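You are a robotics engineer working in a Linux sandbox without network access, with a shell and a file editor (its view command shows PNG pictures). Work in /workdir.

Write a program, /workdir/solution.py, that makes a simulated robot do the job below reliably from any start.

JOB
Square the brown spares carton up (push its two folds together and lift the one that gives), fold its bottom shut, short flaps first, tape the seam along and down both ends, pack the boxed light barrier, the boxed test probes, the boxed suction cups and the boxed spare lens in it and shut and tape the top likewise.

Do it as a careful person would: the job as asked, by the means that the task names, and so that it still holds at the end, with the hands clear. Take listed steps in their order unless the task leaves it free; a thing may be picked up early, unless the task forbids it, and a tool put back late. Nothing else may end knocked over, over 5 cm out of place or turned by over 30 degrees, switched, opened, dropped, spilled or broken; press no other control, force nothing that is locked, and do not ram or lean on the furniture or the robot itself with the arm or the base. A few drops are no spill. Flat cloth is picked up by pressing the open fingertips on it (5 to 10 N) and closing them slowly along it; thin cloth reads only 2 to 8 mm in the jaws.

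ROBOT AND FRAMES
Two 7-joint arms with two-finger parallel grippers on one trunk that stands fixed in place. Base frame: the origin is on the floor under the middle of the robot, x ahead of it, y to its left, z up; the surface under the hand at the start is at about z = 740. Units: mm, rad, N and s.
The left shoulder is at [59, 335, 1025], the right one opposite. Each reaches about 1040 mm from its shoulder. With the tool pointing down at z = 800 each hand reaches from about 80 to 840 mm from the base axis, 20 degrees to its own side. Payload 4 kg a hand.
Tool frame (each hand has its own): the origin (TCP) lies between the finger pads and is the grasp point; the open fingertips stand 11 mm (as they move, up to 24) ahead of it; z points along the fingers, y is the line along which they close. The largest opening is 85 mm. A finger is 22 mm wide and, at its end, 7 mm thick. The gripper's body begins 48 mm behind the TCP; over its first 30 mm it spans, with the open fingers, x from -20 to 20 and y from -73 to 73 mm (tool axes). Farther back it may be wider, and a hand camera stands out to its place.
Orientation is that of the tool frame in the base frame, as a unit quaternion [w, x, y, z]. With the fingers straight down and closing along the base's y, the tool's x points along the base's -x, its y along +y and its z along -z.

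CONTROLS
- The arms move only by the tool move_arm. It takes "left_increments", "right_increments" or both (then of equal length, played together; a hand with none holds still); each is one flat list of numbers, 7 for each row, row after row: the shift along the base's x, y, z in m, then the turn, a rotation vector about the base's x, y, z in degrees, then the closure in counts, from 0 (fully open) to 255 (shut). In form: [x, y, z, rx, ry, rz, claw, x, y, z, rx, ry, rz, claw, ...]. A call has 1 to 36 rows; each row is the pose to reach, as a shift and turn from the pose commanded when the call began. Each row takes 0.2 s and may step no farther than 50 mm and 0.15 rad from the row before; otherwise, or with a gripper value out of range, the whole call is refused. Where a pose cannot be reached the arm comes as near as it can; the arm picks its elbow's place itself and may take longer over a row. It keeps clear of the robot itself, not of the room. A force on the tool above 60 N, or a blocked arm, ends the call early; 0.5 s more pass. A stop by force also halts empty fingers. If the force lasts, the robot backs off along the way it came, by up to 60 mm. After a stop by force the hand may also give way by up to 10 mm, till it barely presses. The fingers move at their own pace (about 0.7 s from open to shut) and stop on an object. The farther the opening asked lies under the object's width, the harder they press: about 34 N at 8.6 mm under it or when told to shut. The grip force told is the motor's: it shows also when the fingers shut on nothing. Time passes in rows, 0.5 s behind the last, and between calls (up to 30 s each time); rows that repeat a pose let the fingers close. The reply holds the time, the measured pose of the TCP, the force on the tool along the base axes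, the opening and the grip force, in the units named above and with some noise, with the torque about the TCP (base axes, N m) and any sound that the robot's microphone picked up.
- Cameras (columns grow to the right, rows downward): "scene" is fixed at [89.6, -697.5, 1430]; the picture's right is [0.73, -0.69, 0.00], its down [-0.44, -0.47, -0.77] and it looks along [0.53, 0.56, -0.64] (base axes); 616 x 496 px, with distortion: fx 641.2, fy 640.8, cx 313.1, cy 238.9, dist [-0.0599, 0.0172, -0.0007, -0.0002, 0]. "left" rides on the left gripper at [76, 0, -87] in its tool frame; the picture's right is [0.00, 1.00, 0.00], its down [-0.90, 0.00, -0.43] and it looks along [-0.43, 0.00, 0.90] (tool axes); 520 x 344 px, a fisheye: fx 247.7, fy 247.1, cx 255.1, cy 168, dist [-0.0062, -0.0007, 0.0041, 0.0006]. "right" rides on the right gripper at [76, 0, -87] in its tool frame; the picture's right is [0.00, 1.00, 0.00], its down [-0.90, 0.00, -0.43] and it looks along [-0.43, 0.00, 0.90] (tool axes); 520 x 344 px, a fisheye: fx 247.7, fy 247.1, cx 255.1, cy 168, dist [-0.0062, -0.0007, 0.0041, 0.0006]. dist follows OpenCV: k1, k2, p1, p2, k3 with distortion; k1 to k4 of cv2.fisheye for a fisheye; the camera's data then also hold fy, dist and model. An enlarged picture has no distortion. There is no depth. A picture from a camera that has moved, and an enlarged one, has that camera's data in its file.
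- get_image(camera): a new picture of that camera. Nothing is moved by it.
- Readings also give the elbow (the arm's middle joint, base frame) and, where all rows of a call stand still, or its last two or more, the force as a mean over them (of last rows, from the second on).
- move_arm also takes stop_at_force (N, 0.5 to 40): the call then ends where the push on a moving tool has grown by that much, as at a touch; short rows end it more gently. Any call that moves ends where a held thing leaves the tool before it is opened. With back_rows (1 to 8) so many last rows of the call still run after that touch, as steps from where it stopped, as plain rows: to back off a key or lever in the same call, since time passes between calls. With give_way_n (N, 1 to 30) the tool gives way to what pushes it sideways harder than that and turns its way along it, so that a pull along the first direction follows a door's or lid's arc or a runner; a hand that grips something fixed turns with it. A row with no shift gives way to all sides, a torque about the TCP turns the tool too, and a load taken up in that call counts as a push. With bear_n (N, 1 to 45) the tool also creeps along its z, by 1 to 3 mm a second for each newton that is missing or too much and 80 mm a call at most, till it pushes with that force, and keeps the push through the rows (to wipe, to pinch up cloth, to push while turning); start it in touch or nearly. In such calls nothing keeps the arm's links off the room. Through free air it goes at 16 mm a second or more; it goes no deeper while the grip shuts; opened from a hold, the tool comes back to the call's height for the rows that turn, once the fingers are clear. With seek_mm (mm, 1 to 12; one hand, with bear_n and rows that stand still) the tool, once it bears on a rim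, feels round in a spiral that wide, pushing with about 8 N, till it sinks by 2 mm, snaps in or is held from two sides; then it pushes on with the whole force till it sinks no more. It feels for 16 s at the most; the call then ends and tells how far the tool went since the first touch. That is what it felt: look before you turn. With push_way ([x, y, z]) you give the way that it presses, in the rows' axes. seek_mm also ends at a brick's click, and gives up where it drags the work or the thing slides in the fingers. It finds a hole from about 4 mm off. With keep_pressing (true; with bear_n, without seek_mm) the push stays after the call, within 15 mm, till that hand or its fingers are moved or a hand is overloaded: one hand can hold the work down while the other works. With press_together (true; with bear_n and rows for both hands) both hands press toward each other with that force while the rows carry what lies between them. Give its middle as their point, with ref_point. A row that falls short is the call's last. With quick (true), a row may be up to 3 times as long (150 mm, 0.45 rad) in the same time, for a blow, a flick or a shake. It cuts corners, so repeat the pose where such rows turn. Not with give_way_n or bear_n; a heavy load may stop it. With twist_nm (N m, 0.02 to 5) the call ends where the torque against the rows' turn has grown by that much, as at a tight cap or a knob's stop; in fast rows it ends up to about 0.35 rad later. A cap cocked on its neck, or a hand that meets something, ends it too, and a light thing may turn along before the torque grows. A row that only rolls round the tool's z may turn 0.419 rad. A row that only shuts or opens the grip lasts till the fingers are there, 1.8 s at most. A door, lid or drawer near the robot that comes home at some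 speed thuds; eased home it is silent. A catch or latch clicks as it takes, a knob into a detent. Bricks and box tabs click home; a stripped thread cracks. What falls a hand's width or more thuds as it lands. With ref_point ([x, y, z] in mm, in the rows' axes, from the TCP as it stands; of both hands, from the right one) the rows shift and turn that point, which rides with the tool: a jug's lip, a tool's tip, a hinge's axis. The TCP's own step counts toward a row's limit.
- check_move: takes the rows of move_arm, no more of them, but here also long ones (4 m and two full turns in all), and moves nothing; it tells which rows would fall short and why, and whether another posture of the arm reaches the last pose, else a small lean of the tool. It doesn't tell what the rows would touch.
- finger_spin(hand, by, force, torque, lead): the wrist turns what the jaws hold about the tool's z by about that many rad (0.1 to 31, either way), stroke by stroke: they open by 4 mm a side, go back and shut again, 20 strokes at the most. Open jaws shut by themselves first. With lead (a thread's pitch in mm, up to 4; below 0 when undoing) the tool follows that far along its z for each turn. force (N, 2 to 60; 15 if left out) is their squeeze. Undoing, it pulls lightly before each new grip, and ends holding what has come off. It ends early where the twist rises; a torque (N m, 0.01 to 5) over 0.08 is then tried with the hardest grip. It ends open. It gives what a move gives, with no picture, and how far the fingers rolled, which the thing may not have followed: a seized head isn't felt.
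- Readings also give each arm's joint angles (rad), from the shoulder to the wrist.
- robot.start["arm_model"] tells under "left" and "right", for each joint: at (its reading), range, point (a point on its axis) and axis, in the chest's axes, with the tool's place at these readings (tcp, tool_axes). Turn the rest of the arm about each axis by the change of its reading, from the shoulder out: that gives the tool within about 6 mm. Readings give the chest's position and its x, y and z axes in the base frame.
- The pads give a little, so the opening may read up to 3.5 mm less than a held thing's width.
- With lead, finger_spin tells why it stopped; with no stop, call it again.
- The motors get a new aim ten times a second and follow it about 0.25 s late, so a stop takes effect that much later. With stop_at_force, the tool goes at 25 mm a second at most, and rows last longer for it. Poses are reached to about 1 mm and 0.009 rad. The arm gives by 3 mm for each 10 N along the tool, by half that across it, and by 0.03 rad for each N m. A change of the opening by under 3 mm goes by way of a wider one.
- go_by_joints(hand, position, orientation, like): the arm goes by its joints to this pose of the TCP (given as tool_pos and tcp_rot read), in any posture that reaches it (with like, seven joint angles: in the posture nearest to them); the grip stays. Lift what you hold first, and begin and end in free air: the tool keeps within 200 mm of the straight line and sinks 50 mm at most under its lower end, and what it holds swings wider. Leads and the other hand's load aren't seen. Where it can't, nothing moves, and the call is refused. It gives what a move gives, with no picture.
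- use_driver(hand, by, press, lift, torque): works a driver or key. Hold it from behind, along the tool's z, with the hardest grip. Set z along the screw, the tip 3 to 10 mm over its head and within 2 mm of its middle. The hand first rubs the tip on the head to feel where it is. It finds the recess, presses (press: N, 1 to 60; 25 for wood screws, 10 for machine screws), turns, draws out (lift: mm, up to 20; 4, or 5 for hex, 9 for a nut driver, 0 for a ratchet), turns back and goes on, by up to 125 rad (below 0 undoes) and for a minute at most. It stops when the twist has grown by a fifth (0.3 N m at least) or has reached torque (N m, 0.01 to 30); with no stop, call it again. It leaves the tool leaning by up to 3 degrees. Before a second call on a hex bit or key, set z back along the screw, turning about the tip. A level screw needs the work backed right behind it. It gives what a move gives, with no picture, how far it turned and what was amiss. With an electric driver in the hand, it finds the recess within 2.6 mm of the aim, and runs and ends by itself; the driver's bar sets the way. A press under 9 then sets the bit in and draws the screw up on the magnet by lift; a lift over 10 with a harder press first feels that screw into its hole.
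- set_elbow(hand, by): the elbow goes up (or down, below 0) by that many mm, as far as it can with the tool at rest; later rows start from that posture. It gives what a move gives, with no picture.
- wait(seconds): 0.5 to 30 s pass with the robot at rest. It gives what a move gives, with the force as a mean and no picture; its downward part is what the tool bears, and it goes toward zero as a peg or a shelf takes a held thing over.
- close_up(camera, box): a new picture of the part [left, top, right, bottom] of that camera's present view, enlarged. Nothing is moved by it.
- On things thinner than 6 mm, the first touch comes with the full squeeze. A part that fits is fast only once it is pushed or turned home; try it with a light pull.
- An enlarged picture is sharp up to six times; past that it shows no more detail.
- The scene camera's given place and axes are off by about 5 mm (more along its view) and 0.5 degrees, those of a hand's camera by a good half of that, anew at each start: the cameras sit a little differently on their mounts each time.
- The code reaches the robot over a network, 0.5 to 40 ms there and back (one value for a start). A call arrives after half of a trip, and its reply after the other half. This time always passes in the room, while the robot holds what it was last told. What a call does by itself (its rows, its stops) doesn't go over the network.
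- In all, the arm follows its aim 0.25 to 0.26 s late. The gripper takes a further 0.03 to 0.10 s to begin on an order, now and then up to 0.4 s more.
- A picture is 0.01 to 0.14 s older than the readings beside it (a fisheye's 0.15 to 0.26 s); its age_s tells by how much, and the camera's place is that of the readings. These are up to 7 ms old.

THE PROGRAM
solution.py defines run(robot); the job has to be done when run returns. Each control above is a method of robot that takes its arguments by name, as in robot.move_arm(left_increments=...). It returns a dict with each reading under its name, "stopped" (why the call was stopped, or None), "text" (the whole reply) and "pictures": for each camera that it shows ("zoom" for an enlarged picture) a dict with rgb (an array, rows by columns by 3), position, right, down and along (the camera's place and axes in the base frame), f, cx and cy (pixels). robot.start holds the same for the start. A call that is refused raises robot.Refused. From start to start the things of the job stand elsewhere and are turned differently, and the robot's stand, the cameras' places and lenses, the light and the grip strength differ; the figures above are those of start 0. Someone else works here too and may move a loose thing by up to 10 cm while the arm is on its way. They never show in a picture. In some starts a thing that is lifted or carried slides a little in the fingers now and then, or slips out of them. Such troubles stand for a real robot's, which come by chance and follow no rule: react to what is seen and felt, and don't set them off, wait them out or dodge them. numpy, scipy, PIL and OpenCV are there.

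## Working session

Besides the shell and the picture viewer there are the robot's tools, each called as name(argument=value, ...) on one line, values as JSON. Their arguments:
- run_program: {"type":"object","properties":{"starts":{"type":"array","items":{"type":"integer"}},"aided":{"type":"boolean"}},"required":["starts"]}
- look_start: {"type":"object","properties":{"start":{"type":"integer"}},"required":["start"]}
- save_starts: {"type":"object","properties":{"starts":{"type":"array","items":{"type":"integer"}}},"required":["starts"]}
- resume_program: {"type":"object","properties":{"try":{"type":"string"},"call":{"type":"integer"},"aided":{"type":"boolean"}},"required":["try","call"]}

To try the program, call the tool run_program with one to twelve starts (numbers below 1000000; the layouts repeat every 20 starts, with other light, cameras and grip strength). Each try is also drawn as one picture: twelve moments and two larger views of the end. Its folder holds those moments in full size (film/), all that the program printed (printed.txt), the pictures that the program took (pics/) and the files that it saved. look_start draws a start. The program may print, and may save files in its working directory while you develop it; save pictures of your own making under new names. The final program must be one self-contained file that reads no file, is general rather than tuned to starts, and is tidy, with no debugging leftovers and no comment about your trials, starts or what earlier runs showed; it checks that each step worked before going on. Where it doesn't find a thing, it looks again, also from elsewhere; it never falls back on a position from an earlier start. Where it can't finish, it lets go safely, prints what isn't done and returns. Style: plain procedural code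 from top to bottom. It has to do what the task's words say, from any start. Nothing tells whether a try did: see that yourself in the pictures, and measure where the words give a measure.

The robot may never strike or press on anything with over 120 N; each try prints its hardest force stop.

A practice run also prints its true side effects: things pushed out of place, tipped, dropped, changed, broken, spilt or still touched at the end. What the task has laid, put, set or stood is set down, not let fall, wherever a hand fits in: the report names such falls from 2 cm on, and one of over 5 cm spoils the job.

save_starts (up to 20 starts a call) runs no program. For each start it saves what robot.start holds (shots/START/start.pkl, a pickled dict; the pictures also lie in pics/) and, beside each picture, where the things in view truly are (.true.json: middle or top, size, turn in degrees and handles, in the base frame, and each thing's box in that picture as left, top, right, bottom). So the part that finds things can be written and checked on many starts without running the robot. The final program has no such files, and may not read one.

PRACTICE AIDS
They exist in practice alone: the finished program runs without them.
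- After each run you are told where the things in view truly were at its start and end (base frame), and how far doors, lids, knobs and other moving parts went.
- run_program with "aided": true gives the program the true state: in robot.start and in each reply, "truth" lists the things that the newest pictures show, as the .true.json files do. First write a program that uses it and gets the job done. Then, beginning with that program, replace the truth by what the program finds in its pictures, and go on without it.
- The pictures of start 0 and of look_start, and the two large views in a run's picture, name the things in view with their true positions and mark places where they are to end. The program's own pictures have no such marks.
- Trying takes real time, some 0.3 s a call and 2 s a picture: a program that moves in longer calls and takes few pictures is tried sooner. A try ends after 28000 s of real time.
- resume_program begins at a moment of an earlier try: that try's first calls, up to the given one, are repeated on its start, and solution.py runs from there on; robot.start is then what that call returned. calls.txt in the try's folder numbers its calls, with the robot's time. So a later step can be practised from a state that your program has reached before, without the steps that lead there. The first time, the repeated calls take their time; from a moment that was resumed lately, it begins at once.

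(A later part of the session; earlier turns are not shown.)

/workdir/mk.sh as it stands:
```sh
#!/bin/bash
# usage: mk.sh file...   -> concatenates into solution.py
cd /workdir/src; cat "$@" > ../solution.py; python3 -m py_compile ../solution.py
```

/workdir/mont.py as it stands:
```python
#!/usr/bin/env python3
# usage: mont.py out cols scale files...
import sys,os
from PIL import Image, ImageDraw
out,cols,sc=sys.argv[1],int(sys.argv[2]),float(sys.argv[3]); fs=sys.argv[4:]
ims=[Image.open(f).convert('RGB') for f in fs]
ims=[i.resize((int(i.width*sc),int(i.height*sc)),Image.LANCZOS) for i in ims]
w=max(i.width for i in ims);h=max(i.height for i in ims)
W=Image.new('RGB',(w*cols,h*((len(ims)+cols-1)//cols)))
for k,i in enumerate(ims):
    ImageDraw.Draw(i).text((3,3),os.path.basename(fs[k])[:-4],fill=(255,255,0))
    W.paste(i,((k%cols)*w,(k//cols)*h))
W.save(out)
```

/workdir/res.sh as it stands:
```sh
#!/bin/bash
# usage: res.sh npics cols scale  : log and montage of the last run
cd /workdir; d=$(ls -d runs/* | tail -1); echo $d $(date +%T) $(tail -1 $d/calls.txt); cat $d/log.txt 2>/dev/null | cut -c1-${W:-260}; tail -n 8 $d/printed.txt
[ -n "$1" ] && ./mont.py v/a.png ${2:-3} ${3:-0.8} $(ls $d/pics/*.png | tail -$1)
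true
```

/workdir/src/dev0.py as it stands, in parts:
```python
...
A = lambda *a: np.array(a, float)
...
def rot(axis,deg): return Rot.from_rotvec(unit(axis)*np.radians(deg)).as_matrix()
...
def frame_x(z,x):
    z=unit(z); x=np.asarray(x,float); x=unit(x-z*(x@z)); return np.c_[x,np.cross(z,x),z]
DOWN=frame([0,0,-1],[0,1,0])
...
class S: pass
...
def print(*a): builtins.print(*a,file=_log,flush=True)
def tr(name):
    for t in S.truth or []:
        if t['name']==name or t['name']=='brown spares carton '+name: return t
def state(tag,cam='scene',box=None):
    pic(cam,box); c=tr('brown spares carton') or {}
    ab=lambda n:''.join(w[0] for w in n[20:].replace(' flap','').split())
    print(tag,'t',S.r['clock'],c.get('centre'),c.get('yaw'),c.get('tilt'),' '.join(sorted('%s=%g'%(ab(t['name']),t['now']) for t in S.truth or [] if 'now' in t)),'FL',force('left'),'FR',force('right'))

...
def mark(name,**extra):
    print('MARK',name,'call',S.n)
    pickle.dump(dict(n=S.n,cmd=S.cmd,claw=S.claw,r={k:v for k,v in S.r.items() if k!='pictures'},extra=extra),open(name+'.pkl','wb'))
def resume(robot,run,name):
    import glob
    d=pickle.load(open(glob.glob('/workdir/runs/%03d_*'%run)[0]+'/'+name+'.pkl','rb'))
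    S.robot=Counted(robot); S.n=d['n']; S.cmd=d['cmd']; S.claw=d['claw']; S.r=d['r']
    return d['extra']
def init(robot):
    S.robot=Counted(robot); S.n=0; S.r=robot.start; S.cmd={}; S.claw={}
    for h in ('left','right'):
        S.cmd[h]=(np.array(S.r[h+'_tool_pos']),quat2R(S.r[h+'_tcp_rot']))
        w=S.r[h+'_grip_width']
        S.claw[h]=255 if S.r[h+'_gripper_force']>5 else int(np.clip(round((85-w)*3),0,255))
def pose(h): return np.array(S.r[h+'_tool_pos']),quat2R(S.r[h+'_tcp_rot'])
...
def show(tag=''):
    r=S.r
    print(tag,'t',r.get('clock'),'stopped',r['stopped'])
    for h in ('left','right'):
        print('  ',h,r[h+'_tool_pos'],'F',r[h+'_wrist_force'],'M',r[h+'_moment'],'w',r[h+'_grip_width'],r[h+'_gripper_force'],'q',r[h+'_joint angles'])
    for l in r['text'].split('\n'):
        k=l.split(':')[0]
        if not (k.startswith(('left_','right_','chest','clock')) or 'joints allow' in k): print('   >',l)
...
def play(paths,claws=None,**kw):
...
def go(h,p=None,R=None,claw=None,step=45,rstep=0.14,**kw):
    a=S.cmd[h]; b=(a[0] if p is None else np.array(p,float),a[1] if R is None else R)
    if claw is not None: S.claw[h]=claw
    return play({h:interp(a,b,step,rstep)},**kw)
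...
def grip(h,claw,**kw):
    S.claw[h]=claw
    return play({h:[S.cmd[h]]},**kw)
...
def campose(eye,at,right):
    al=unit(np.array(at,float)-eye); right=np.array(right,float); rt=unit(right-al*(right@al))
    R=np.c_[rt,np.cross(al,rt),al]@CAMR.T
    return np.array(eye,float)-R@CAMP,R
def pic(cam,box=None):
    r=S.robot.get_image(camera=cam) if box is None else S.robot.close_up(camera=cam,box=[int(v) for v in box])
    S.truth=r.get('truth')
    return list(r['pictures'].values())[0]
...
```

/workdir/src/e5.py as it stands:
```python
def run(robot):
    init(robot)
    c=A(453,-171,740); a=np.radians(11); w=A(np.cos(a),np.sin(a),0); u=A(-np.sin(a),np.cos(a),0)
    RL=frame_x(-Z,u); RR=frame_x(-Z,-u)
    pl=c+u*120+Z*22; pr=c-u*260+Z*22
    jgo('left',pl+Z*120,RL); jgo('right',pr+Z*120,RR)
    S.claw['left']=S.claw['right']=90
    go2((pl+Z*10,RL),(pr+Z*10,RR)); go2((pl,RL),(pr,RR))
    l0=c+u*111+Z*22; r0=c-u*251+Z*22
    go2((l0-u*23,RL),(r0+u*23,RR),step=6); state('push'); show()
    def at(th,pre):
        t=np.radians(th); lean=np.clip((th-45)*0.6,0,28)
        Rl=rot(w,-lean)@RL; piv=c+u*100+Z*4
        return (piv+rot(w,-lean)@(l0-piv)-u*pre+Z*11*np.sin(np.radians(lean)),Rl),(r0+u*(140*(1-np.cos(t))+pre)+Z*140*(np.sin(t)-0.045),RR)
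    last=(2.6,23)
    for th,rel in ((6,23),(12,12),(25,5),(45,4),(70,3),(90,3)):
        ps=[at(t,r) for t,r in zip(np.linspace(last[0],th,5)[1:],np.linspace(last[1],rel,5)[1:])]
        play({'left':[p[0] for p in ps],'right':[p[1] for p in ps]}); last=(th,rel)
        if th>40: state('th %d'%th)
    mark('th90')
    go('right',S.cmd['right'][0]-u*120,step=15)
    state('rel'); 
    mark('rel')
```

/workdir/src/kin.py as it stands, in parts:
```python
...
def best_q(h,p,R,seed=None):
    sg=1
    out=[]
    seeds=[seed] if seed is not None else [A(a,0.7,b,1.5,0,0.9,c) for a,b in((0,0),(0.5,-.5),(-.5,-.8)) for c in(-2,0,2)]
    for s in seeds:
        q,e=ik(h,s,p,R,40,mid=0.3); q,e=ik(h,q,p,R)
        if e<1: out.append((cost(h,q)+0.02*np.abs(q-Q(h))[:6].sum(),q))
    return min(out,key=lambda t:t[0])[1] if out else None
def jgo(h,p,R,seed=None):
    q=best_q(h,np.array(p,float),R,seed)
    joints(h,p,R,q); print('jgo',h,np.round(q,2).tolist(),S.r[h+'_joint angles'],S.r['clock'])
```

run_program(starts=[4], aided=true)

```text
start 4: the program ran to its end; ended at 42 s after 17 calls; force stops 0; side effects: none; picture: runs/009_start4/film.png
truly, at the start (base frame, mm): brown spares carton middle [453.0, -171.0, 742.0], turned -79.0 degrees; boxed light barrier middle [315.0, 10.0, 756.0], turned -53.0 degrees; brown spares carton inside top [409.0, -180.0, 813.0], turned -79.0 degrees; boxed test probes middle [457.0, 158.0, 753.0], turned 103.0 degrees; boxed suction cups middle [507.0, 37.0, 757.0], turned -11.0 degrees; boxed spare lens middle [637.0, 83.0, 760.0], turned -53.0 degrees; brown spares carton back wall middle [479.0, -309.0, 751.0], turned to 178.0 degrees (shut 90.0, open 0.0); brown spares carton back top flap middle [564.0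, -292.0, 751.0], turned to 0.0 degrees (shut 90.0, open 0.0); brown spares carton back bottom flap middle [394.0, -325.0, 751.0], turned to 0.0 degrees (shut 90.0, open 0.0); brown spares carton left wall middle [447.0, -142.0, 748.0], turned to 2.0 degrees (shut 90.0, open 0.0); brown spares carton front top flap middle [537.0, -155.0, 742.0], turned to 0.0 degrees (shut 90.0, open 0.0); brown spares carton left top flap middle [528.0, -126.0, 748.0], turned to 0.0 degrees (shut 90.0, open 0.0); brown spares carton front bottom flap middle [368.0, -188.0, 742.0], turned to 0.0 degrees (shut 90.0, open 0.0); brown spares carton left bottom flap middle [366.0, -157.0, 748.0], turned to 0.0 degrees (shut 90.0, open 0.0); leaflet middle [764.0, -337.0, 873.0], turned -87.0 degrees; cream tape roll middle [330.0, 260.0, 764.0], turned -90.0 degrees
truly, at the end (base frame, mm): brown spares carton middle [455.0, -178.0, 742.0], turned -79.0 degrees; boxed light barrier middle [315.0, 10.0, 756.0], turned -53.0 degrees; brown spares carton inside top [411.0, -187.0, 813.0], turned -79.0 degrees; boxed test probes middle [457.0, 158.0, 753.0], turned 103.0 degrees; boxed suction cups middle [507.0, 37.0, 757.0], turned -11.0 degrees; boxed spare lens middle [637.0, 83.0, 760.0], turned -53.0 degrees; brown spares carton left wall middle [445.0, -131.0, 790.0], turned to 39.8 degrees (shut 90.0, open 0.0); brown spares carton left top flap middle [526.0, -115.0, 790.0], turned to 0.0 degrees (shut 90.0, open 0.0); brown spares carton left bottom flap middle [365.0, -148.0, 790.0], turned to 0.0 degrees (shut 90.0, open 0.0); brown spares carton right wall middle [485.0, -330.0, 787.0], turned to 39.8 degrees (shut 90.0, open 0.0); brown spares carton back wall middle [476.0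, -283.0, 835.0], turned to 140.2 degrees (shut 90.0, open 0.0); brown spares carton front top flap middle [539.0, -161.0, 742.0], turned to 0.9 degrees (shut 90.0, open 0.0); brown spares carton front bottom flap middle [370.0, -195.0, 742.0], turned to 0.4 degrees (shut 90.0, open 0.0); brown spares carton right bottom flap middle [404.0, -346.0, 787.0], turned to -0.0 degrees (shut 90.0, open 0.0); brown spares carton right top flap middle [566.0, -314.0, 787.0], turned to -0.0 degrees (shut 90.0, open 0.0); brown spares carton back bottom flap middle [391.0, -300.0, 835.0], turned to 0.0 degrees (shut 90.0, open 0.0)
truly, parts that move: brown spares carton back wall turns from 90 (shut) to 0 (open) degrees: 178 at the start, 83.3 to 178 on the way, 140.2 at the end; brown spares carton back top flap turns from 90 (shut) to 0 (open) degrees: 0 at the start, 0 to 0 on the way, 0 at the end; brown spares carton back bottom flap turns from 90 (shut) to 0 (open) degrees: 0 at the start, 0 to 0 on the way, 0 at the end; brown spares carton left wall turns from 90 (shut) to 0 (open) degrees: 2 at the start, 2 to 96.7 on the way, 39.8 at the end; brown spares carton front top flap turns from 90 (shut) to 0 (open) degrees: 0 at the start, 0 to 0.9 on the way, 0.9 at the end; brown spares carton left top flap turns from 90 (shut) to 0 (open) degrees: 0 at the start, 0 to 0 on the way, 0 at the end; brown spares carton front bottom flap turns from 90 (shut) to 0 (open) degrees: 0 at the start, 0 to 0.4 on the way, 0.4 at the end; brown spares carton left bottom flap turns from 90 (shut) to 0 (open) degrees: 0 at the start, 0 to 0 on the way, 0 at the end
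```

```bash
/workdir/res.sh 3 3 0.9
```

```text
runs/009_start4 03:21:21 17 41.9 s get_image
jgo left [1.21, 0.76, 0.73, 1.45, -0.53, 1.13, -2.15] [1.204, 0.756, 0.723, 1.454, -0.525, 1.134, -2.149] 14.1
jgo right [-0.64, 0.62, -0.65, 1.72, 0.44, 0.96, -1.56] [-0.6, 0.602, -0.585, 1.716, 0.394, 0.948, -1.518] 26.8
push t 30.9 [453.0, -172.0, 742.0] -79.0 0 bb=0 bt=0 bw=177.1 fb=0.1 ft=0 lb=0 lt=0 lw=2.9 FL [-10.5  34.   13.5] FR [  6.6 -31.8   0.5]
 t 30.9 stopped None
   left [433.8, -63.8, 762.0] F [-10.5, 34.0, 13.5] M [0.48, 0.15, -0.55] w 56.2 4.1 q [1.162, 0.97, 0.639, 1.449, -0.613, 0.977, -2.124]
   right [499.9, -417.5, 764.5] F [6.6, -31.8, 0.5] M [-0.55, 0.21, 0.34] w 55.0 0.2 q [-0.447, 0.773, -0.407, 1.848, 0.553, 0.625, -1.7]
STOP t 35.1 stopped stopped in row 4 (left hand): the held thing left the tool; the commanded pose is now the measured one
   left [433.1, -59.4, 760.7] F [-0.3, 3.1, 0.4] M [0.04, 0.0, -0.02] w 54.6 0.0 q [1.155, 0.944, 0.623, 1.51, -0.635, 0.908, -2.084]
   right [499.4, -407.1, 815.3] F [0.5, -4.0, 1.0] M [-0.06, -0.01, 0.07] w 55.0 0.3 q [-0.499, 0.688, -0.501, 1.819, 0.483, 0.754, -1.649]
   > stopped in row 4 (left hand): the held thing left the tool; the commanded pose is now the measured one
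th 45 t 36.5 [453.0, -171.0, 742.0] -79.0 0 bb=0 bt=0 bw=134.2 fb=0.1 ft=0 lb=0 lt=0 lw=45.8 rb=-0 rw=45.8 FL [-2.7 10.   0.6] FR [  1.2 -10.6   6.4]
th 70 t 38.0 [453.0, -177.0, 745.0] -79.0 2 bb=0 bt=0 bw=102.5 fb=0.1 ft=0 lb=0 lt=0 lw=77.5 rb=-0 rw=77.5 FL [-0.5  1.5 -0.4] FR [ 0.7 -1.6  1. ]
th 90 t 39.5 [454.0, -177.0, 749.0] -79.0 2 bb=0 bt=0 bw=83.3 fb=0.1 ft=0 lb=0 lt=0 lw=96.7 rb=-0 rw=96.7 FL [-1.9  4.5  0.5] FR [ 1.5 -5.9  0.1]
MARK th90 call 15
rel t 41.8 [455.0, -178.0, 742.0] -79.0 0 bb=0 bt=0 bw=140.2 fb=0.4 ft=0.9 lb=0 lt=0 lw=39.8 rb=-0 rw=39.8 FL [0.7 1.4 4.1] FR [ 0.4  0.8 -0.3]
MARK rel call 17
```

View /workdir/v/a.png

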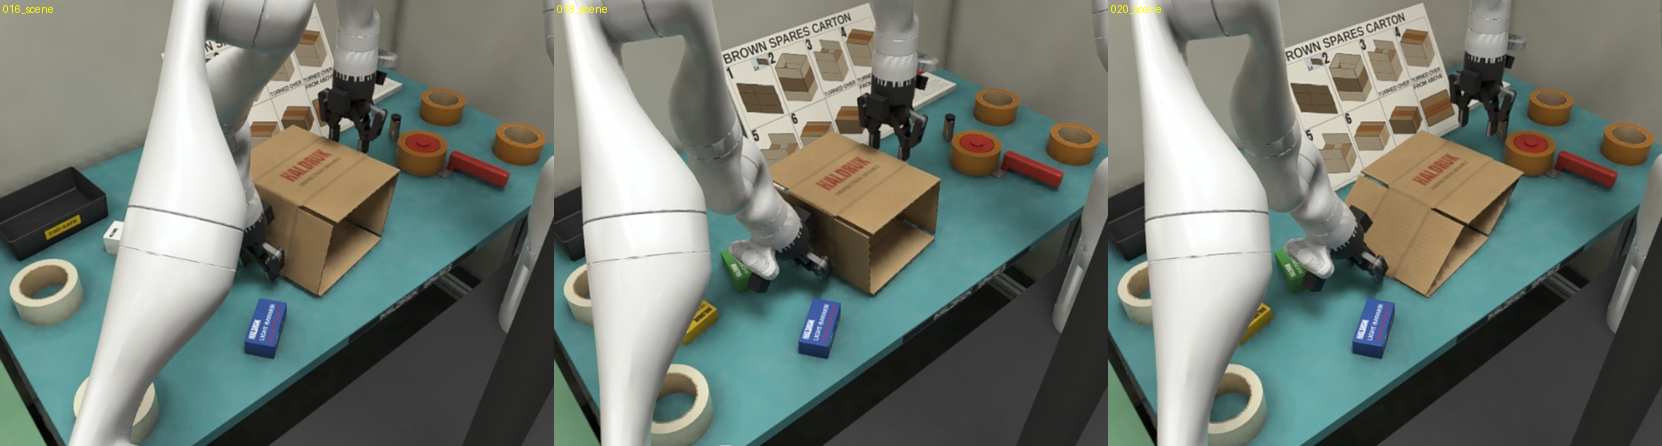

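```bash
cd /workdir/src && cat > cam.py <<'EOF'
import cv2
def project(im,P):
    P=np.asarray(P,float)-np.asarray(im['position'])
    x,y,z=P@np.asarray(im['right']),P@np.asarray(im['down']),P@np.asarray(im['along'])
    d=im.get('dist'); f=im['f']; fy=im.get('fy',f)
    if d is not None and im.get('model')=='fisheye':
        r=np.hypot(x,y)+1e-9; t=np.arctan2(r,z); t2=t*t
        s=t*(1+t2*(d[0]+t2*(d[1]+t2*(d[2]+t2*d[3]))))/r
        a,b=x*s,y*s; bad=t>1.25
    else:
        bad=z<1; z=np.where(bad,1,z); a,b=x/z,y/z
        if d is not None:
            r2=a*a+b*b; bad=bad|(r2>1.5); k=1+r2*(d[0]+r2*(d[1]+r2*d[4]))
            a,b=a*k+2*d[2]*a*b+d[3]*(r2+2*a*a),b*k+d[2]*(r2+2*b*b)+2*d[3]*a*b
    return np.stack([np.where(bad,-999,f*a+im['cx']),np.where(bad,-999,fy*b+im['cy'])],-1)
def rays(im,px):
    px=np.asarray(px,float).reshape(-1,1,2); d=im.get('dist')
    K=np.array([[im['f'],0,im['cx']],[0,im.get('fy',im['f']),im['cy']],[0,0,1]])
    if d is not None and im.get('model')=='fisheye': n=cv2.fisheye.undistortPoints(px,K,np.array(d,float))
    else: n=cv2.undistortPoints(px,K,np.array(d if d is not None else [0,0,0,0,0],float))
    n=n.reshape(-1,2)
    v=n[:,:1]*np.asarray(im['right'])+n[:,1:]*np.asarray(im['down'])+np.asarray(im['along'])
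    return v/np.linalg.norm(v,axis=1)[:,None]
def ortho(im,o,ex,ey,nx,ny):
    "pixel (col i,row j) shows the point o+i*ex+j*ey"
    i,j=np.meshgrid(np.arange(nx),np.arange(ny))
    uv=project(im,np.asarray(o,float)+i[...,None]*np.asarray(ex)+j[...,None]*np.asarray(ey)).astype(np.float32)
    return cv2.remap(im['rgb'],uv[...,0],uv[...,1],cv2.INTER_LINEAR)
EOF
cat > /workdir/t.py <<'EOF'
# offline helpers
import os,json,glob
_cwd=os.getcwd(); os.chdir('/tmp')
for f in ('dev0','kin','cam'): exec(open(f'/workdir/src/{f}.py').read())
os.chdir(_cwd)
from builtins import print
from PIL import Image
def load(run,n):
    d=glob.glob('/workdir/runs/%03d_*'%run)[0] if isinstance(run,int) else run
    f=glob.glob(d+'/pics/%03d_*.png'%n)[0] if isinstance(n,int) else d+'/pics/'+n+'.png'
    im=json.load(open(f[:-4]+'.json')); im['rgb']=np.array(Image.open(f).convert('RGB')); return im
def save(a,name='a'): Image.fromarray(a).save(f'/workdir/v/{name}.png')
def grid(a,x0,y0,sx,sy,step=20):
    a=a.copy(); H,W=a.shape[:2]
    for v in range(-1000,1500,step):
        i=int(round((v-x0)/sx)); j=int(round((v-y0)/sy))
        if 0<=i<W: a[:,i]=a[:,i]*0.7+np.array([255,255,255])*0.3; cv2.putText(a,str(v),(i+1,10),0,0.35,(255,255,0))
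        if 0<=j<H: a[j]=a[j]*0.7+np.array([255,255,255])*0.3; cv2.putText(a,str(v),(0,j-1),0,0.35,(255,255,0))
    return a
EOF
cat > e6.py <<'EOF'
def run(robot):
    init(robot)
    g=A(439,-516,740)
    # right hand looks at the gun
    def look(h,eye,at,right,boxes):
        p,R=campose(A(*eye),A(*at),A(*right)); q=best_q(h,p,R); print(p,R[:,2],q)
        if q is None: return
        jgo(h,p,R); pic(h)
        for b in boxes: pic(h,b)
    B=[195,108,315,228]
    look('right',g+[130,10,230],g+[130,10,50],[0,1,0],[B,[150,0,360,210]])
    look('right',g+[60,170,170],g+[125,20,30],[-1,0.3,0],[B])
    look('right',g+[-60,-120,200],g+[30,-10,30],[0.9,-0.5,0],[[155,68,355,268]])
    # gripper seen from the other hand
    jgo('right',[450,-200,1000],DOWN)
    look('left',[450,150,1080],[450,-200,1080],[-1,0,0],[[155,68,355,268]])
    go('right',None,rot(Z,90)@DOWN); pic('left',[155,68,355,268]); show()
    grip('right',255); pic('left',[155,68,355,268])
EOF
/workdir/mk.sh dev0.py kin.py e6.py
```

```text
(no output)
```

run_program(starts=[16])

```text
start 16: the program crashed; ended at 38 s after 12 calls; force stops 0; side effects: sp gun was pushed out of place; picture: runs/010_start16/film.png
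truly, at the start (base frame, mm): brown spares carton middle [385.0, -78.0, 742.0], turned -103.0 degrees; boxed light barrier middle [474.0, 95.0, 756.0], turned 77.0 degrees; brown spares carton inside top [341.0, -68.0, 813.0], turned -103.0 degrees; boxed test probes middle [440.0, 214.0, 753.0], turned -160.0 degrees; boxed suction cups middle [612.0, 133.0, 757.0], turned -142.0 degrees; boxed spare lens middle [319.0, 181.0, 760.0], turned -166.0 degrees; brown spares carton back top flap middle [439.0, -233.0, 751.0], turned to 0.0 degrees (shut 90.0, open 0.0); leaflet middle [703.0, -195.0, 873.0], turned -89.0 degrees; brown spares carton back wall middle [354.0, -214.0, 751.0], turned to 178.0 degrees (shut 90.0, open 0.0); brown spares carton front top flap middle [469.0, -96.0, 742.0], turned to 0.0 degrees (shut 90.0, open 0.0); brown spares carton left top flap middle [472.0, -66.0, 748.0], turned to 0.0 degrees (shut 90.0, open 0.0); brown spares carton left wall middle [391.0, -48.0, 748.0], turned to 2.0 degrees (shut 90.0, open 0.0); brown spares carton back bottom flap middle [270.0, -195.0, 751.0], turned to 0.0 degrees (shut 90.0, open 0.0); cream tape roll middle [330.0, 310.0, 764.0], turned -90.0 degrees; red tape gun middle [439.0, -516.0, 769.0], turned 10.0 degrees; brown spares carton front bottom flap middle [301.0, -59.0, 742.0], turned to 0.0 degrees (shut 90.0, open 0.0)
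truly, at the end (base frame, mm): brown spares carton middle [385.0, -78.0, 742.0], turned -103.0 degrees; boxed light barrier middle [474.0, 95.0, 756.0], turned 77.0 degrees; brown spares carton inside top [341.0, -68.0, 813.0], turned -103.0 degrees; boxed test probes middle [440.0, 214.0, 753.0], turned -160.0 degrees; boxed suction cups middle [612.0, 133.0, 757.0], turned -142.0 degrees; boxed spare lens middle [319.0, 181.0, 760.0], turned -166.0 degrees; brown spares carton back top flap middle [439.0, -233.0, 751.0], turned to 0.0 degrees (shut 90.0, open 0.0); brown spares carton right top flap middle [428.0, -261.0, 744.0], turned to -0.0 degrees (shut 90.0, open 0.0); brown spares carton back wall middle [354.0, -214.0, 751.0], turned to 178.0 degrees (shut 90.0, open 0.0); brown spares carton front top flap middle [469.0, -96.0, 742.0], turned to 0.0 degrees (shut 90.0, open 0.0); brown spares carton left top flap middle [472.0, -66.0, 748.0], turned to 0.0 degrees (shut 90.0, open 0.0); brown spares carton left wall middle [391.0, -48.0, 748.0], turned to 2.0 degrees (shut 90.0, open 0.0); leaflet middle [703.0, -195.0, 873.0], turned -89.0 degrees; brown spares carton back bottom flap middle [270.0, -195.0, 751.0], turned to 0.0 degrees (shut 90.0, open 0.0); brown spares carton front bottom flap middle [301.0, -59.0, 742.0], turned to 0.0 degrees (shut 90.0, open 0.0); brown spares carton left bottom flap middle [311.0, -30.0, 748.0], turned to 0.0 degrees (shut 90.0, open 0.0)
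truly, parts that move: brown spares carton back top flap turns from 90 (shut) to 0 (open) degrees: 0 at the start, 0 to 0 on the way, 0 at the end; brown spares carton back wall turns from 90 (shut) to 0 (open) degrees: 178 at the start, 178 to 178 on the way, 178 at the end; brown spares carton front top flap turns from 90 (shut) to 0 (open) degrees: 0 at the start, 0 to 0 on the way, 0 at the end; brown spares carton left top flap turns from 90 (shut) to 0 (open) degrees: 0 at the start, 0 to 0 on the way, 0 at the end; brown spares carton left wall turns from 90 (shut) to 0 (open) degrees: 2 at the start, 2 to 2 on the way, 2 at the end; brown spares carton back bottom flap turns from 90 (shut) to 0 (open) degrees: 0 at the start, 0 to 0 on the way, 0 at the end; brown spares carton front bottom flap turns from 90 (shut) to 0 (open) degrees: 0 at the start, 0 to 0 on the way, 0 at the end; brown spares carton right top flap turns from 90 (shut) to 0 (open) degrees: -0 at the start, -0 to -0 on the way, -0 at the end
Traceback (most recent call last):
  File "solution.py", line 171, in run
    look('left',[450,150,1080],[450,-200,1080],[-1,0,0],[[155,68,355,268]])
    ~~~~^^^^^^^^^^^^^^^^^^^^^^^^^^^^^^^^^^^^^^^^^^^^^^^^^^^^^^^^^^^^^^^^^^^
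  File "solution.py", line 163, in look
    jgo(h,p,R); pic(h)
    ~~~^^^^^^^
  File "solution.py", line 155, in jgo
    joints(h,p,R,q); print('jgo',h,np.round(q,2).tolist(),S.r[h+'_joint angles'],S.r['clock'])
    ~~~~~~^^^^^^^^^
  File "solution.py", line 98, in joints
    S.r=S.robot.go_by_joints(hand=h,position=[float(v) for v in p],orientation=R2quat(R),**kw)
        ~~~~~~~~~~~~~~~~~~~~^^^^^^^^^^^^^^^^^^^^^^^^^^^^^^^^^^^^^^^^^^^^^^^^^^^^^^^^^^^^^^^^^^
  File "solution.py", line 33, in f
    return getattr(s.r,k)(**kw)
           ~~~~~~~~~~~~~~^^^^^^
Refused: it found no way there; nothing moved
```

```bash
/workdir/res.sh; cd /workdir; d=$(ls -d runs/* | tail -1); ./mont.py v/a.png 4 0.9 $d/pics/*zoom.png
```

```text
runs/010_start16 03:23:20 11 37.3 s go_by_joints
[ 600.  -506.   858.7] [-0.4  0.  -0.9] [-0.1  1.2  0.7  0.6 -0.4  1.9 -2.7]
jgo right [-0.09, 1.2, 0.68, 0.6, -0.43, 1.87, -2.67] [-0.106, 1.197, 0.632, 0.581, -0.391, 1.869, -2.679] 15.8
[ 539.3 -401.4  816.9] [ 0.2 -0.9 -0.3] [ 1.1  1.5  1.1  1.7  0.   0.7 -2.3]
jgo right [1.13, 1.5, 1.14, 1.73, 0.02, 0.75, -2.28] [1.127, 1.499, 1.141, 1.733, 0.016, 0.744, -2.272] 20.0
[ 412.6 -601.7  834.9] [ 0.5  0.7 -0.4] [-1.7  1.4 -1.   1.5 -0.   1.1  2.1]
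jgo right [-1.71, 1.36, -1.0, 1.49, -0.03, 1.15, 2.09] [-1.717, 1.356, -1.002, 1.499, -0.024, 1.143, 2.087] 33.4
jgo right [-0.49, 0.65, -1.36, 1.64, 0.65, 1.39, 2.18] [-0.485, 0.644, -1.349, 1.644, 0.641, 1.379, 2.189] 37.3
[ 450.    38.7 1049. ] [ 0.  -0.9  0.4] [-0.4  1.2 -0.6  2.   1.7 -1.4 -0.1]
    return getattr(s.r,k)(**kw)
           ~~~~~~~~~~~~~~^^^^^^
    return self._answer()
           ~~~~~~~~~~~~^^
Refused: it found no way there; nothing moved
```

View /workdir/v/a.png

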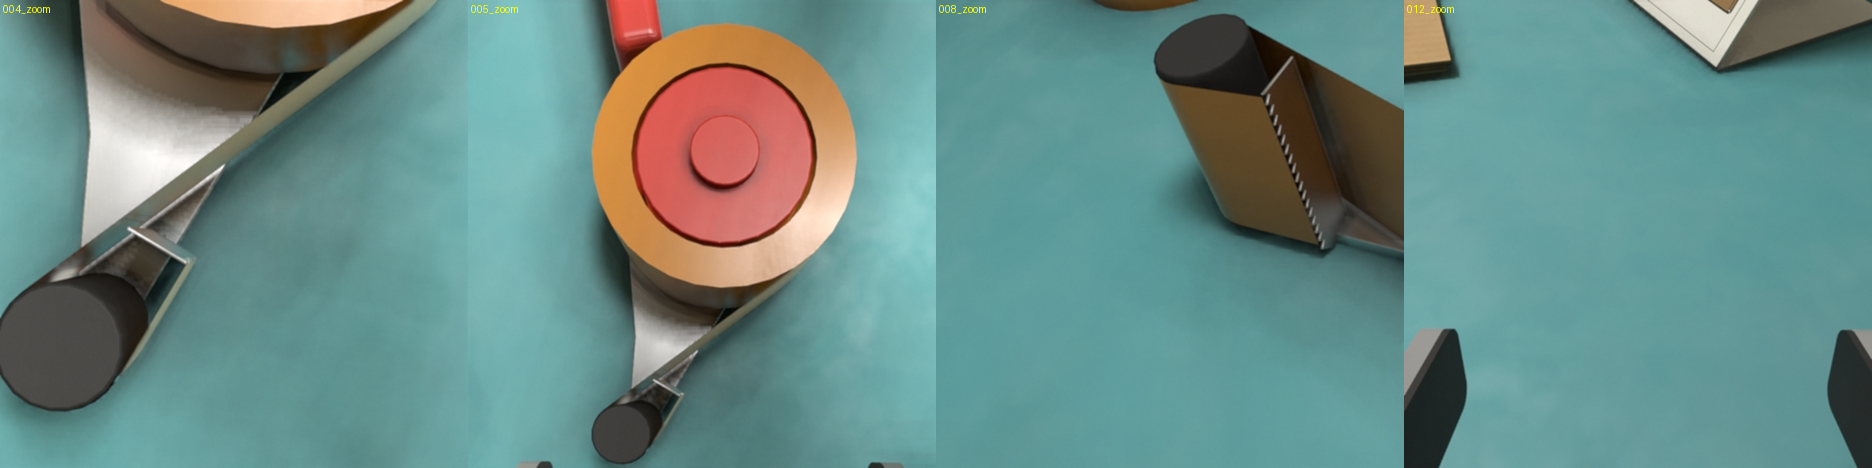

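```bash
cd /workdir; python3 - <<'EOF'
exec(open('t.py').read())
a=np.radians(10); gx=A(np.cos(a),np.sin(a),0); gy=A(-np.sin(a),np.cos(a),0)
out=[]
for run,n,g,z in((4,13,A(539,-516,0),793),(10,5,A(439,-516,0),793)):
    im=load(run,n); print(im['position'])
    o=ortho(im,g-gx*170+gy*80+Z*z,gx/4,-gy/4,1360,640)
    out.append(grid(o,-170,80,.25,-.25))
save(np.vstack(out))
EOF
```

```text
[539.8, -515.9, 1048.6]
[570.2, -506.6, 969.8]
```

View /workdir/v/a.png

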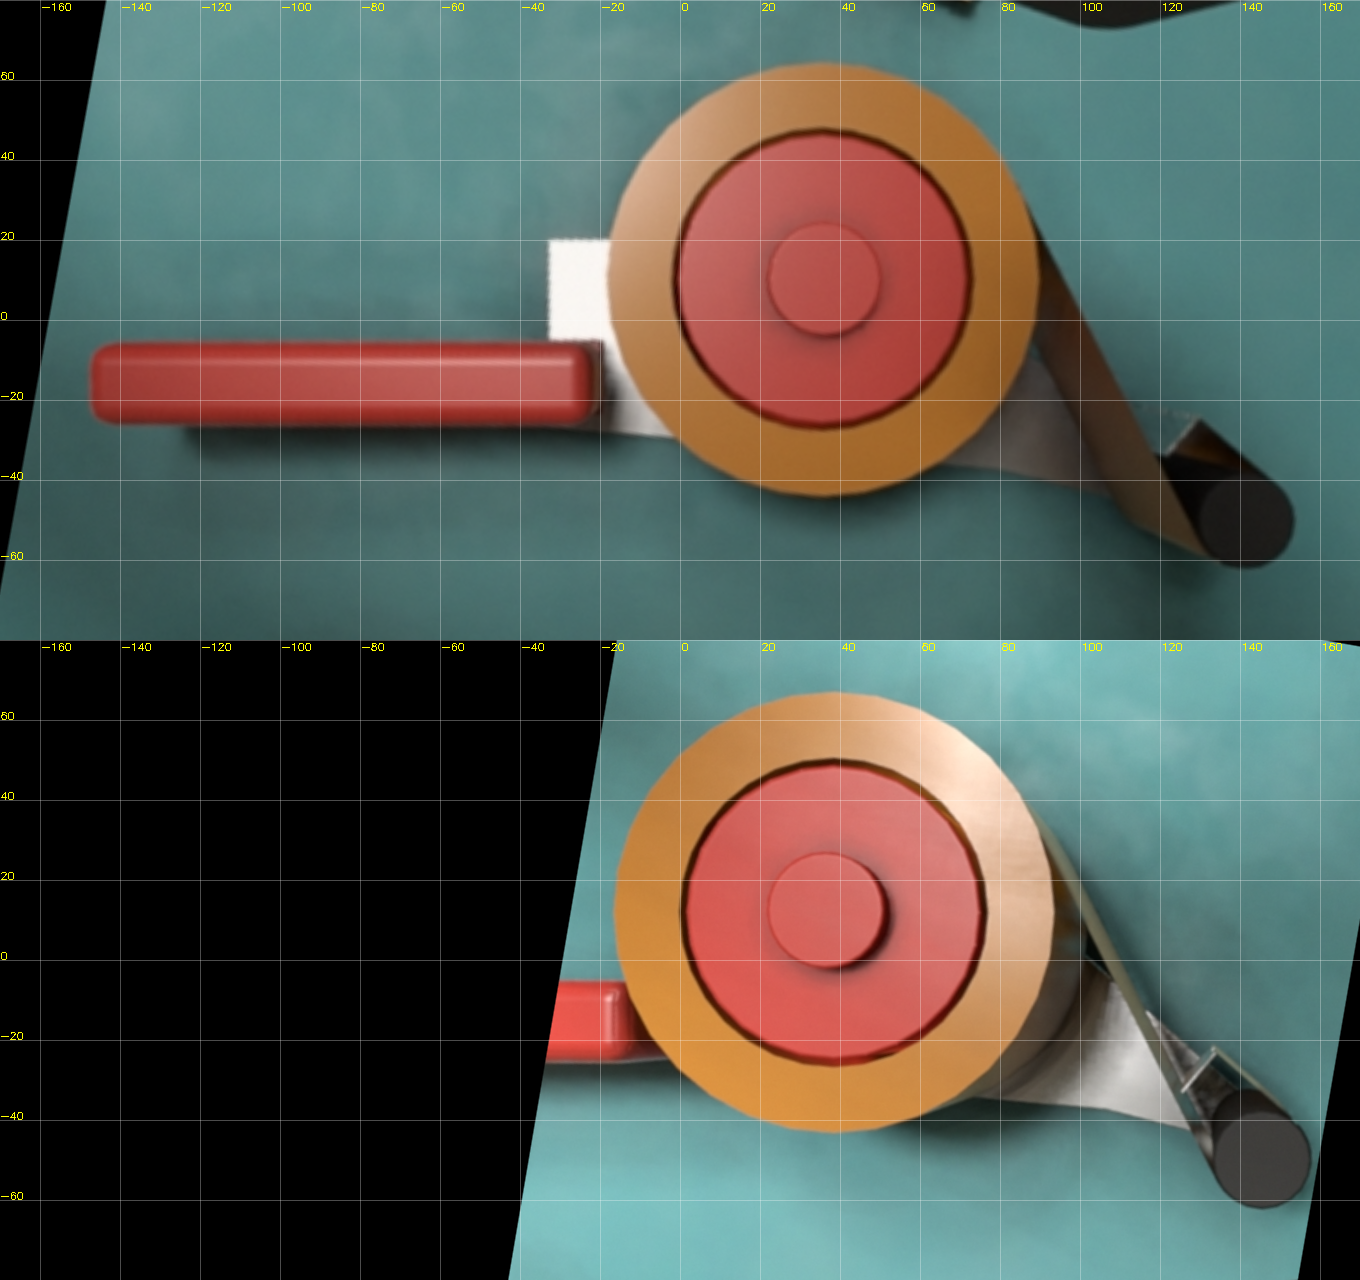

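```bash
cd /workdir/src
cat > e7.py <<'EOF'
def run(robot):
    resume(robot,9,'th90')
    c=A(454,-177,740); a=np.radians(11); w=A(np.cos(a),np.sin(a),0); u=A(-np.sin(a),np.cos(a),0)
    RR=S.cmd['right'][1]
    # let it spring back, press on top with the right hand and shear it over
    go('right',S.cmd['right'][0]-u*100,step=15)
    go('right',S.cmd['right'][0]+Z*60)
    go('left',S.cmd['left'][0]+Z*10-u*8,frame_x(-Z,u))
    go('left',c+u*112+Z*23)
    state('rel')
    p=tr('left wall'); th=np.radians(p['now'])
    go('right',c-u*(30+140*np.cos(th))+Z*190,RR)
    go('right',c-u*(30+140*np.cos(th))+Z*100,stop_at_force=1.5); show()
    r0=S.cmd['right'][0]-Z*3; th0=np.arcsin((pose('right')[0][2]-20-746)/140); print(np.degrees(th0))
    def at(t):
        t=np.radians(t); return r0+u*140*(np.cos(th0)-np.cos(t))+Z*140*(np.sin(t)-np.sin(th0)),RR
    play({'right':[at(t) for t in np.linspace(np.degrees(th0),70,8)]})
    state('70'); mark('70')
    go('left',S.cmd['left'][0]+u*30+Z*60); go('left',S.cmd['left'][0]+u*150+Z*150)
    state('70 alone')
    play({'right':[at(t) for t in np.linspace(70,140,15)]})
    state('140'); mark('140')
    go('right',S.cmd['right'][0]+Z*90,step=10)
    state('rel'); mark('rel')
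    go('right',[400,-100,1100],rot(Z,-40)@RR); show(); p=pic('scene'); uv=project(p,pose('right')[0]+Z*70); pic('scene',[*(uv-100),*(uv+100)])
EOF
/workdir/mk.sh dev0.py kin.py cam.py e7.py
```

```text
(no output)
```

resume_program(try="runs/009_start4", call=15, aided=true)

```text
start 4: the program crashed; ended at 64 s after 19 calls; force stops 0; side effects: none; picture: runs/011_start4/film.png
truly, at the start (base frame, mm): brown spares carton middle [453.0, -171.0, 742.0], turned -79.0 degrees; boxed light barrier middle [315.0, 10.0, 756.0], turned -53.0 degrees; brown spares carton inside top [409.0, -180.0, 813.0], turned -79.0 degrees; boxed test probes middle [457.0, 158.0, 753.0], turned 103.0 degrees; boxed suction cups middle [507.0, 37.0, 757.0], turned -11.0 degrees; boxed spare lens middle [637.0, 83.0, 760.0], turned -53.0 degrees; brown spares carton back wall middle [479.0, -309.0, 751.0], turned to 178.0 degrees (shut 90.0, open 0.0); brown spares carton back top flap middle [564.0, -292.0, 751.0], turned to 0.0 degrees (shut 90.0, open 0.0); brown spares carton back bottom flap middle [394.0, -325.0, 751.0], turned to 0.0 degrees (shut 90.0, open 0.0); brown spares carton left wall middle [447.0, -142.0, 748.0], turned to 2.0 degrees (shut 90.0, open 0.0); brown spares carton front top flap middle [537.0, -155.0, 742.0], turned to 0.0 degrees (shut 90.0, open 0.0); brown spares carton left top flap middle [528.0, -126.0, 748.0], turned to 0.0 degrees (shut 90.0, open 0.0); brown spares carton front bottom flap middle [368.0, -188.0, 742.0], turned to 0.0 degrees (shut 90.0, open 0.0); brown spares carton left bottom flap middle [366.0, -157.0, 748.0], turned to 0.0 degrees (shut 90.0, open 0.0); leaflet middle [764.0, -337.0, 873.0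], turned -87.0 degrees; cream tape roll middle [330.0, 260.0, 764.0], turned -90.0 degrees
truly, at the end (base frame, mm): brown spares carton middle [455.0, -181.0, 742.0], turned -79.0 degrees; boxed light barrier middle [315.0, 10.0, 756.0], turned -53.0 degrees; brown spares carton inside top [411.0, -189.0, 813.0], turned -79.0 degrees; boxed test probes middle [457.0, 158.0, 753.0], turned 103.0 degrees; boxed suction cups middle [507.0, 37.0, 757.0], turned -11.0 degrees; boxed spare lens middle [637.0, 83.0, 760.0], turned -53.0 degrees; cream tape roll middle [330.0, 260.0, 764.0], turned -90.0 degrees; brown spares carton left wall middle [447.0, -142.0, 779.0], turned to 28.8 degrees (shut 90.0, open 0.0); brown spares carton left bottom flap middle [367.0, -158.0, 779.0], turned to 0.0 degrees (shut 90.0, open 0.0); cream tape roll middle [600.0, 250.0, 764.0], turned -90.0 degrees; brown spares carton left top flap middle [528.0, -126.0, 779.0], turned to 0.0 degrees (shut 90.0, open 0.0); brown spares carton back wall middle [479.0, -301.0, 813.0], turned to 151.2 degrees (shut 90.0, open 0.0); brown spares carton back bottom flap middle [394.0, -318.0, 813.0], turned to 0.0 degrees (shut 90.0, open 0.0); brown spares carton front bottom flap middle [370.0, -198.0, 742.0], turned to 0.1 degrees (shut 90.0, open 0.0); brown spares carton back top flap middle [564.0, -284.0, 813.0], turned to 0.0 degrees (shut 90.0, open 0.0); brown spares carton front top flap middle [540.0, -164.0, 742.0], turned to 0.1 degrees (shut 90.0, open 0.0)
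truly, parts that move: brown spares carton back wall turns from 90 (shut) to 0 (open) degrees: 178 at the start, 83.7 to 178 on the way, 151.2 at the end; brown spares carton back top flap turns from 90 (shut) to 0 (open) degrees: 0 at the start, 0 to 0 on the way, 0 at the end; brown spares carton back bottom flap turns from 90 (shut) to 0 (open) degrees: 0 at the start, 0 to 0 on the way, 0 at the end; brown spares carton left wall turns from 90 (shut) to 0 (open) degrees: 2 at the start, 2 to 96.3 on the way, 28.8 at the end; brown spares carton front top flap turns from 90 (shut) to 0 (open) degrees: 0 at the start, 0 to 0.1 on the way, 0.1 at the end; brown spares carton left top flap turns from 90 (shut) to 0 (open) degrees: 0 at the start, 0 to 0 on the way, 0 at the end; brown spares carton front bottom flap turns from 90 (shut) to 0 (open) degrees: 0 at the start, 0 to 0.1 on the way, 0.1 at the end; brown spares carton left bottom flap turns from 90 (shut) to 0 (open) degrees: 0 at the start, 0 to 0 on the way, 0 at the end
Traceback (most recent call last):
  File "solution.py", line 208, in run
    go('right',[400,-100,1100],rot(Z,-40)@RR); show(); p=pic('scene'); uv=project(p,pose('right')[0]+Z*70); pic('scene',[*(uv-100),*(uv+100)])
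                                                                                                            ~~~^^^^^^^^^^^^^^^^^^^^^^^^^^^^^^^
  File "solution.py", line 107, in pic
    r=S.robot.get_image(camera=cam) if box is None else S.robot.close_up(camera=cam,box=[int(v) for v in box])
                                                        ~~~~~~~~~~~~~~~~^^^^^^^^^^^^^^^^^^^^^^^^^^^^^^^^^^^^^^
  File "solution.py", line 33, in f
    return getattr(s.r,k)(**kw)
           ~~~~~~~~~~~~~~^^^^^^
Refused: -56 is not a number from 0 to 496
```

```bash
/workdir/res.sh 6 3 0.8
```

```text
runs/011_start4 03:27:16 33 63.9 s get_image
rel t 46.0 [455.0, -181.0, 742.0] -79.0 0 bb=0 bt=0 bw=141 fb=0.1 ft=0.1 lb=0 lt=0 lw=39 rb=-0 rw=39 FL [ 0.5 -0.6  0. ] FR [ 0.1 -0.7  0.8]
 t 51.1 stopped None
   left [432.3, -69.8, 764.5] F [0.1, -0.1, 0.4] M [0.01, -0.01, -0.03] w 55.5 0.0 q [1.199, 0.96, 0.688, 1.497, -0.7, 0.937, -2.063]
   right [480.6, -312.1, 836.7] F [0.0, -0.8, 1.0] M [-0.02, 0.01, 0.02] w 55.2 0.1 q [-0.328, 0.613, -0.534, 1.88, 0.433, 0.764, -1.822]
30.331352363271414
70 t 53.2 [455.0, -181.0, 742.0] -79.0 0 bb=0 bt=0 bw=151.2 fb=0.1 ft=0.1 lb=0 lt=0 lw=28.8 rb=-0 FL [ 0.2 -0.2 -0.1] FR [ 0.5 -0.2  0.3]
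MARK 70 call 24
70 alone t 55.7 [455.0, -181.0, 742.0] -79.0 0 bb=0 bt=0 bw=151.2 fb=0.1 ft=0.1 lb=0 lt=0 lw=28.8 rb=-0 FL [ 0.1 -0.2 -0.6] FR [0.4 0.5 0.5]
140 t 59.2 [455.0, -181.0, 742.0] -79.0 0 bb=0 bt=0 bw=151.2 fb=0.1 ft=0.1 lb=0 lt=0 lw=28.8 rb=-0 FL [-0.6 -0.9  0.2] FR [-0.2  0.6  0.2]
MARK 140 call 29
rel t 61.6 [455.0, -181.0, 742.0] -79.0 0 bb=0 bt=0 bw=151.2 fb=0.1 ft=0.1 lb=0 lt=0 lw=28.8 rb=-0 FL [ 1.3  0.1 -0.4] FR [-0.8 -0.5 -1. ]
MARK rel call 31
 t 63.9 stopped None
   left [398.6, 107.3, 974.7] F [-0.1, -0.2, 0.4] M [0.0, 0.02, 0.0] w 55.5 0.2 q [1.248, 0.389, 0.923, 1.763, -0.335, 1.157, -1.99]
   right [400.7, -100.5, 1096.1] F [0.0, 0.8, -0.2] M [-0.02, 0.0, 0.02] w 55.2 0.0 q [0.222, 0.271, -0.497, 1.415, 0.126, 1.484, -2.787]
    return getattr(s.r,k)(**kw)
           ~~~~~~~~~~~~~~^^^^^^
    return self._answer()
           ~~~~~~~~~~~~^^
Refused: -56 is not a number from 0 to 496
```

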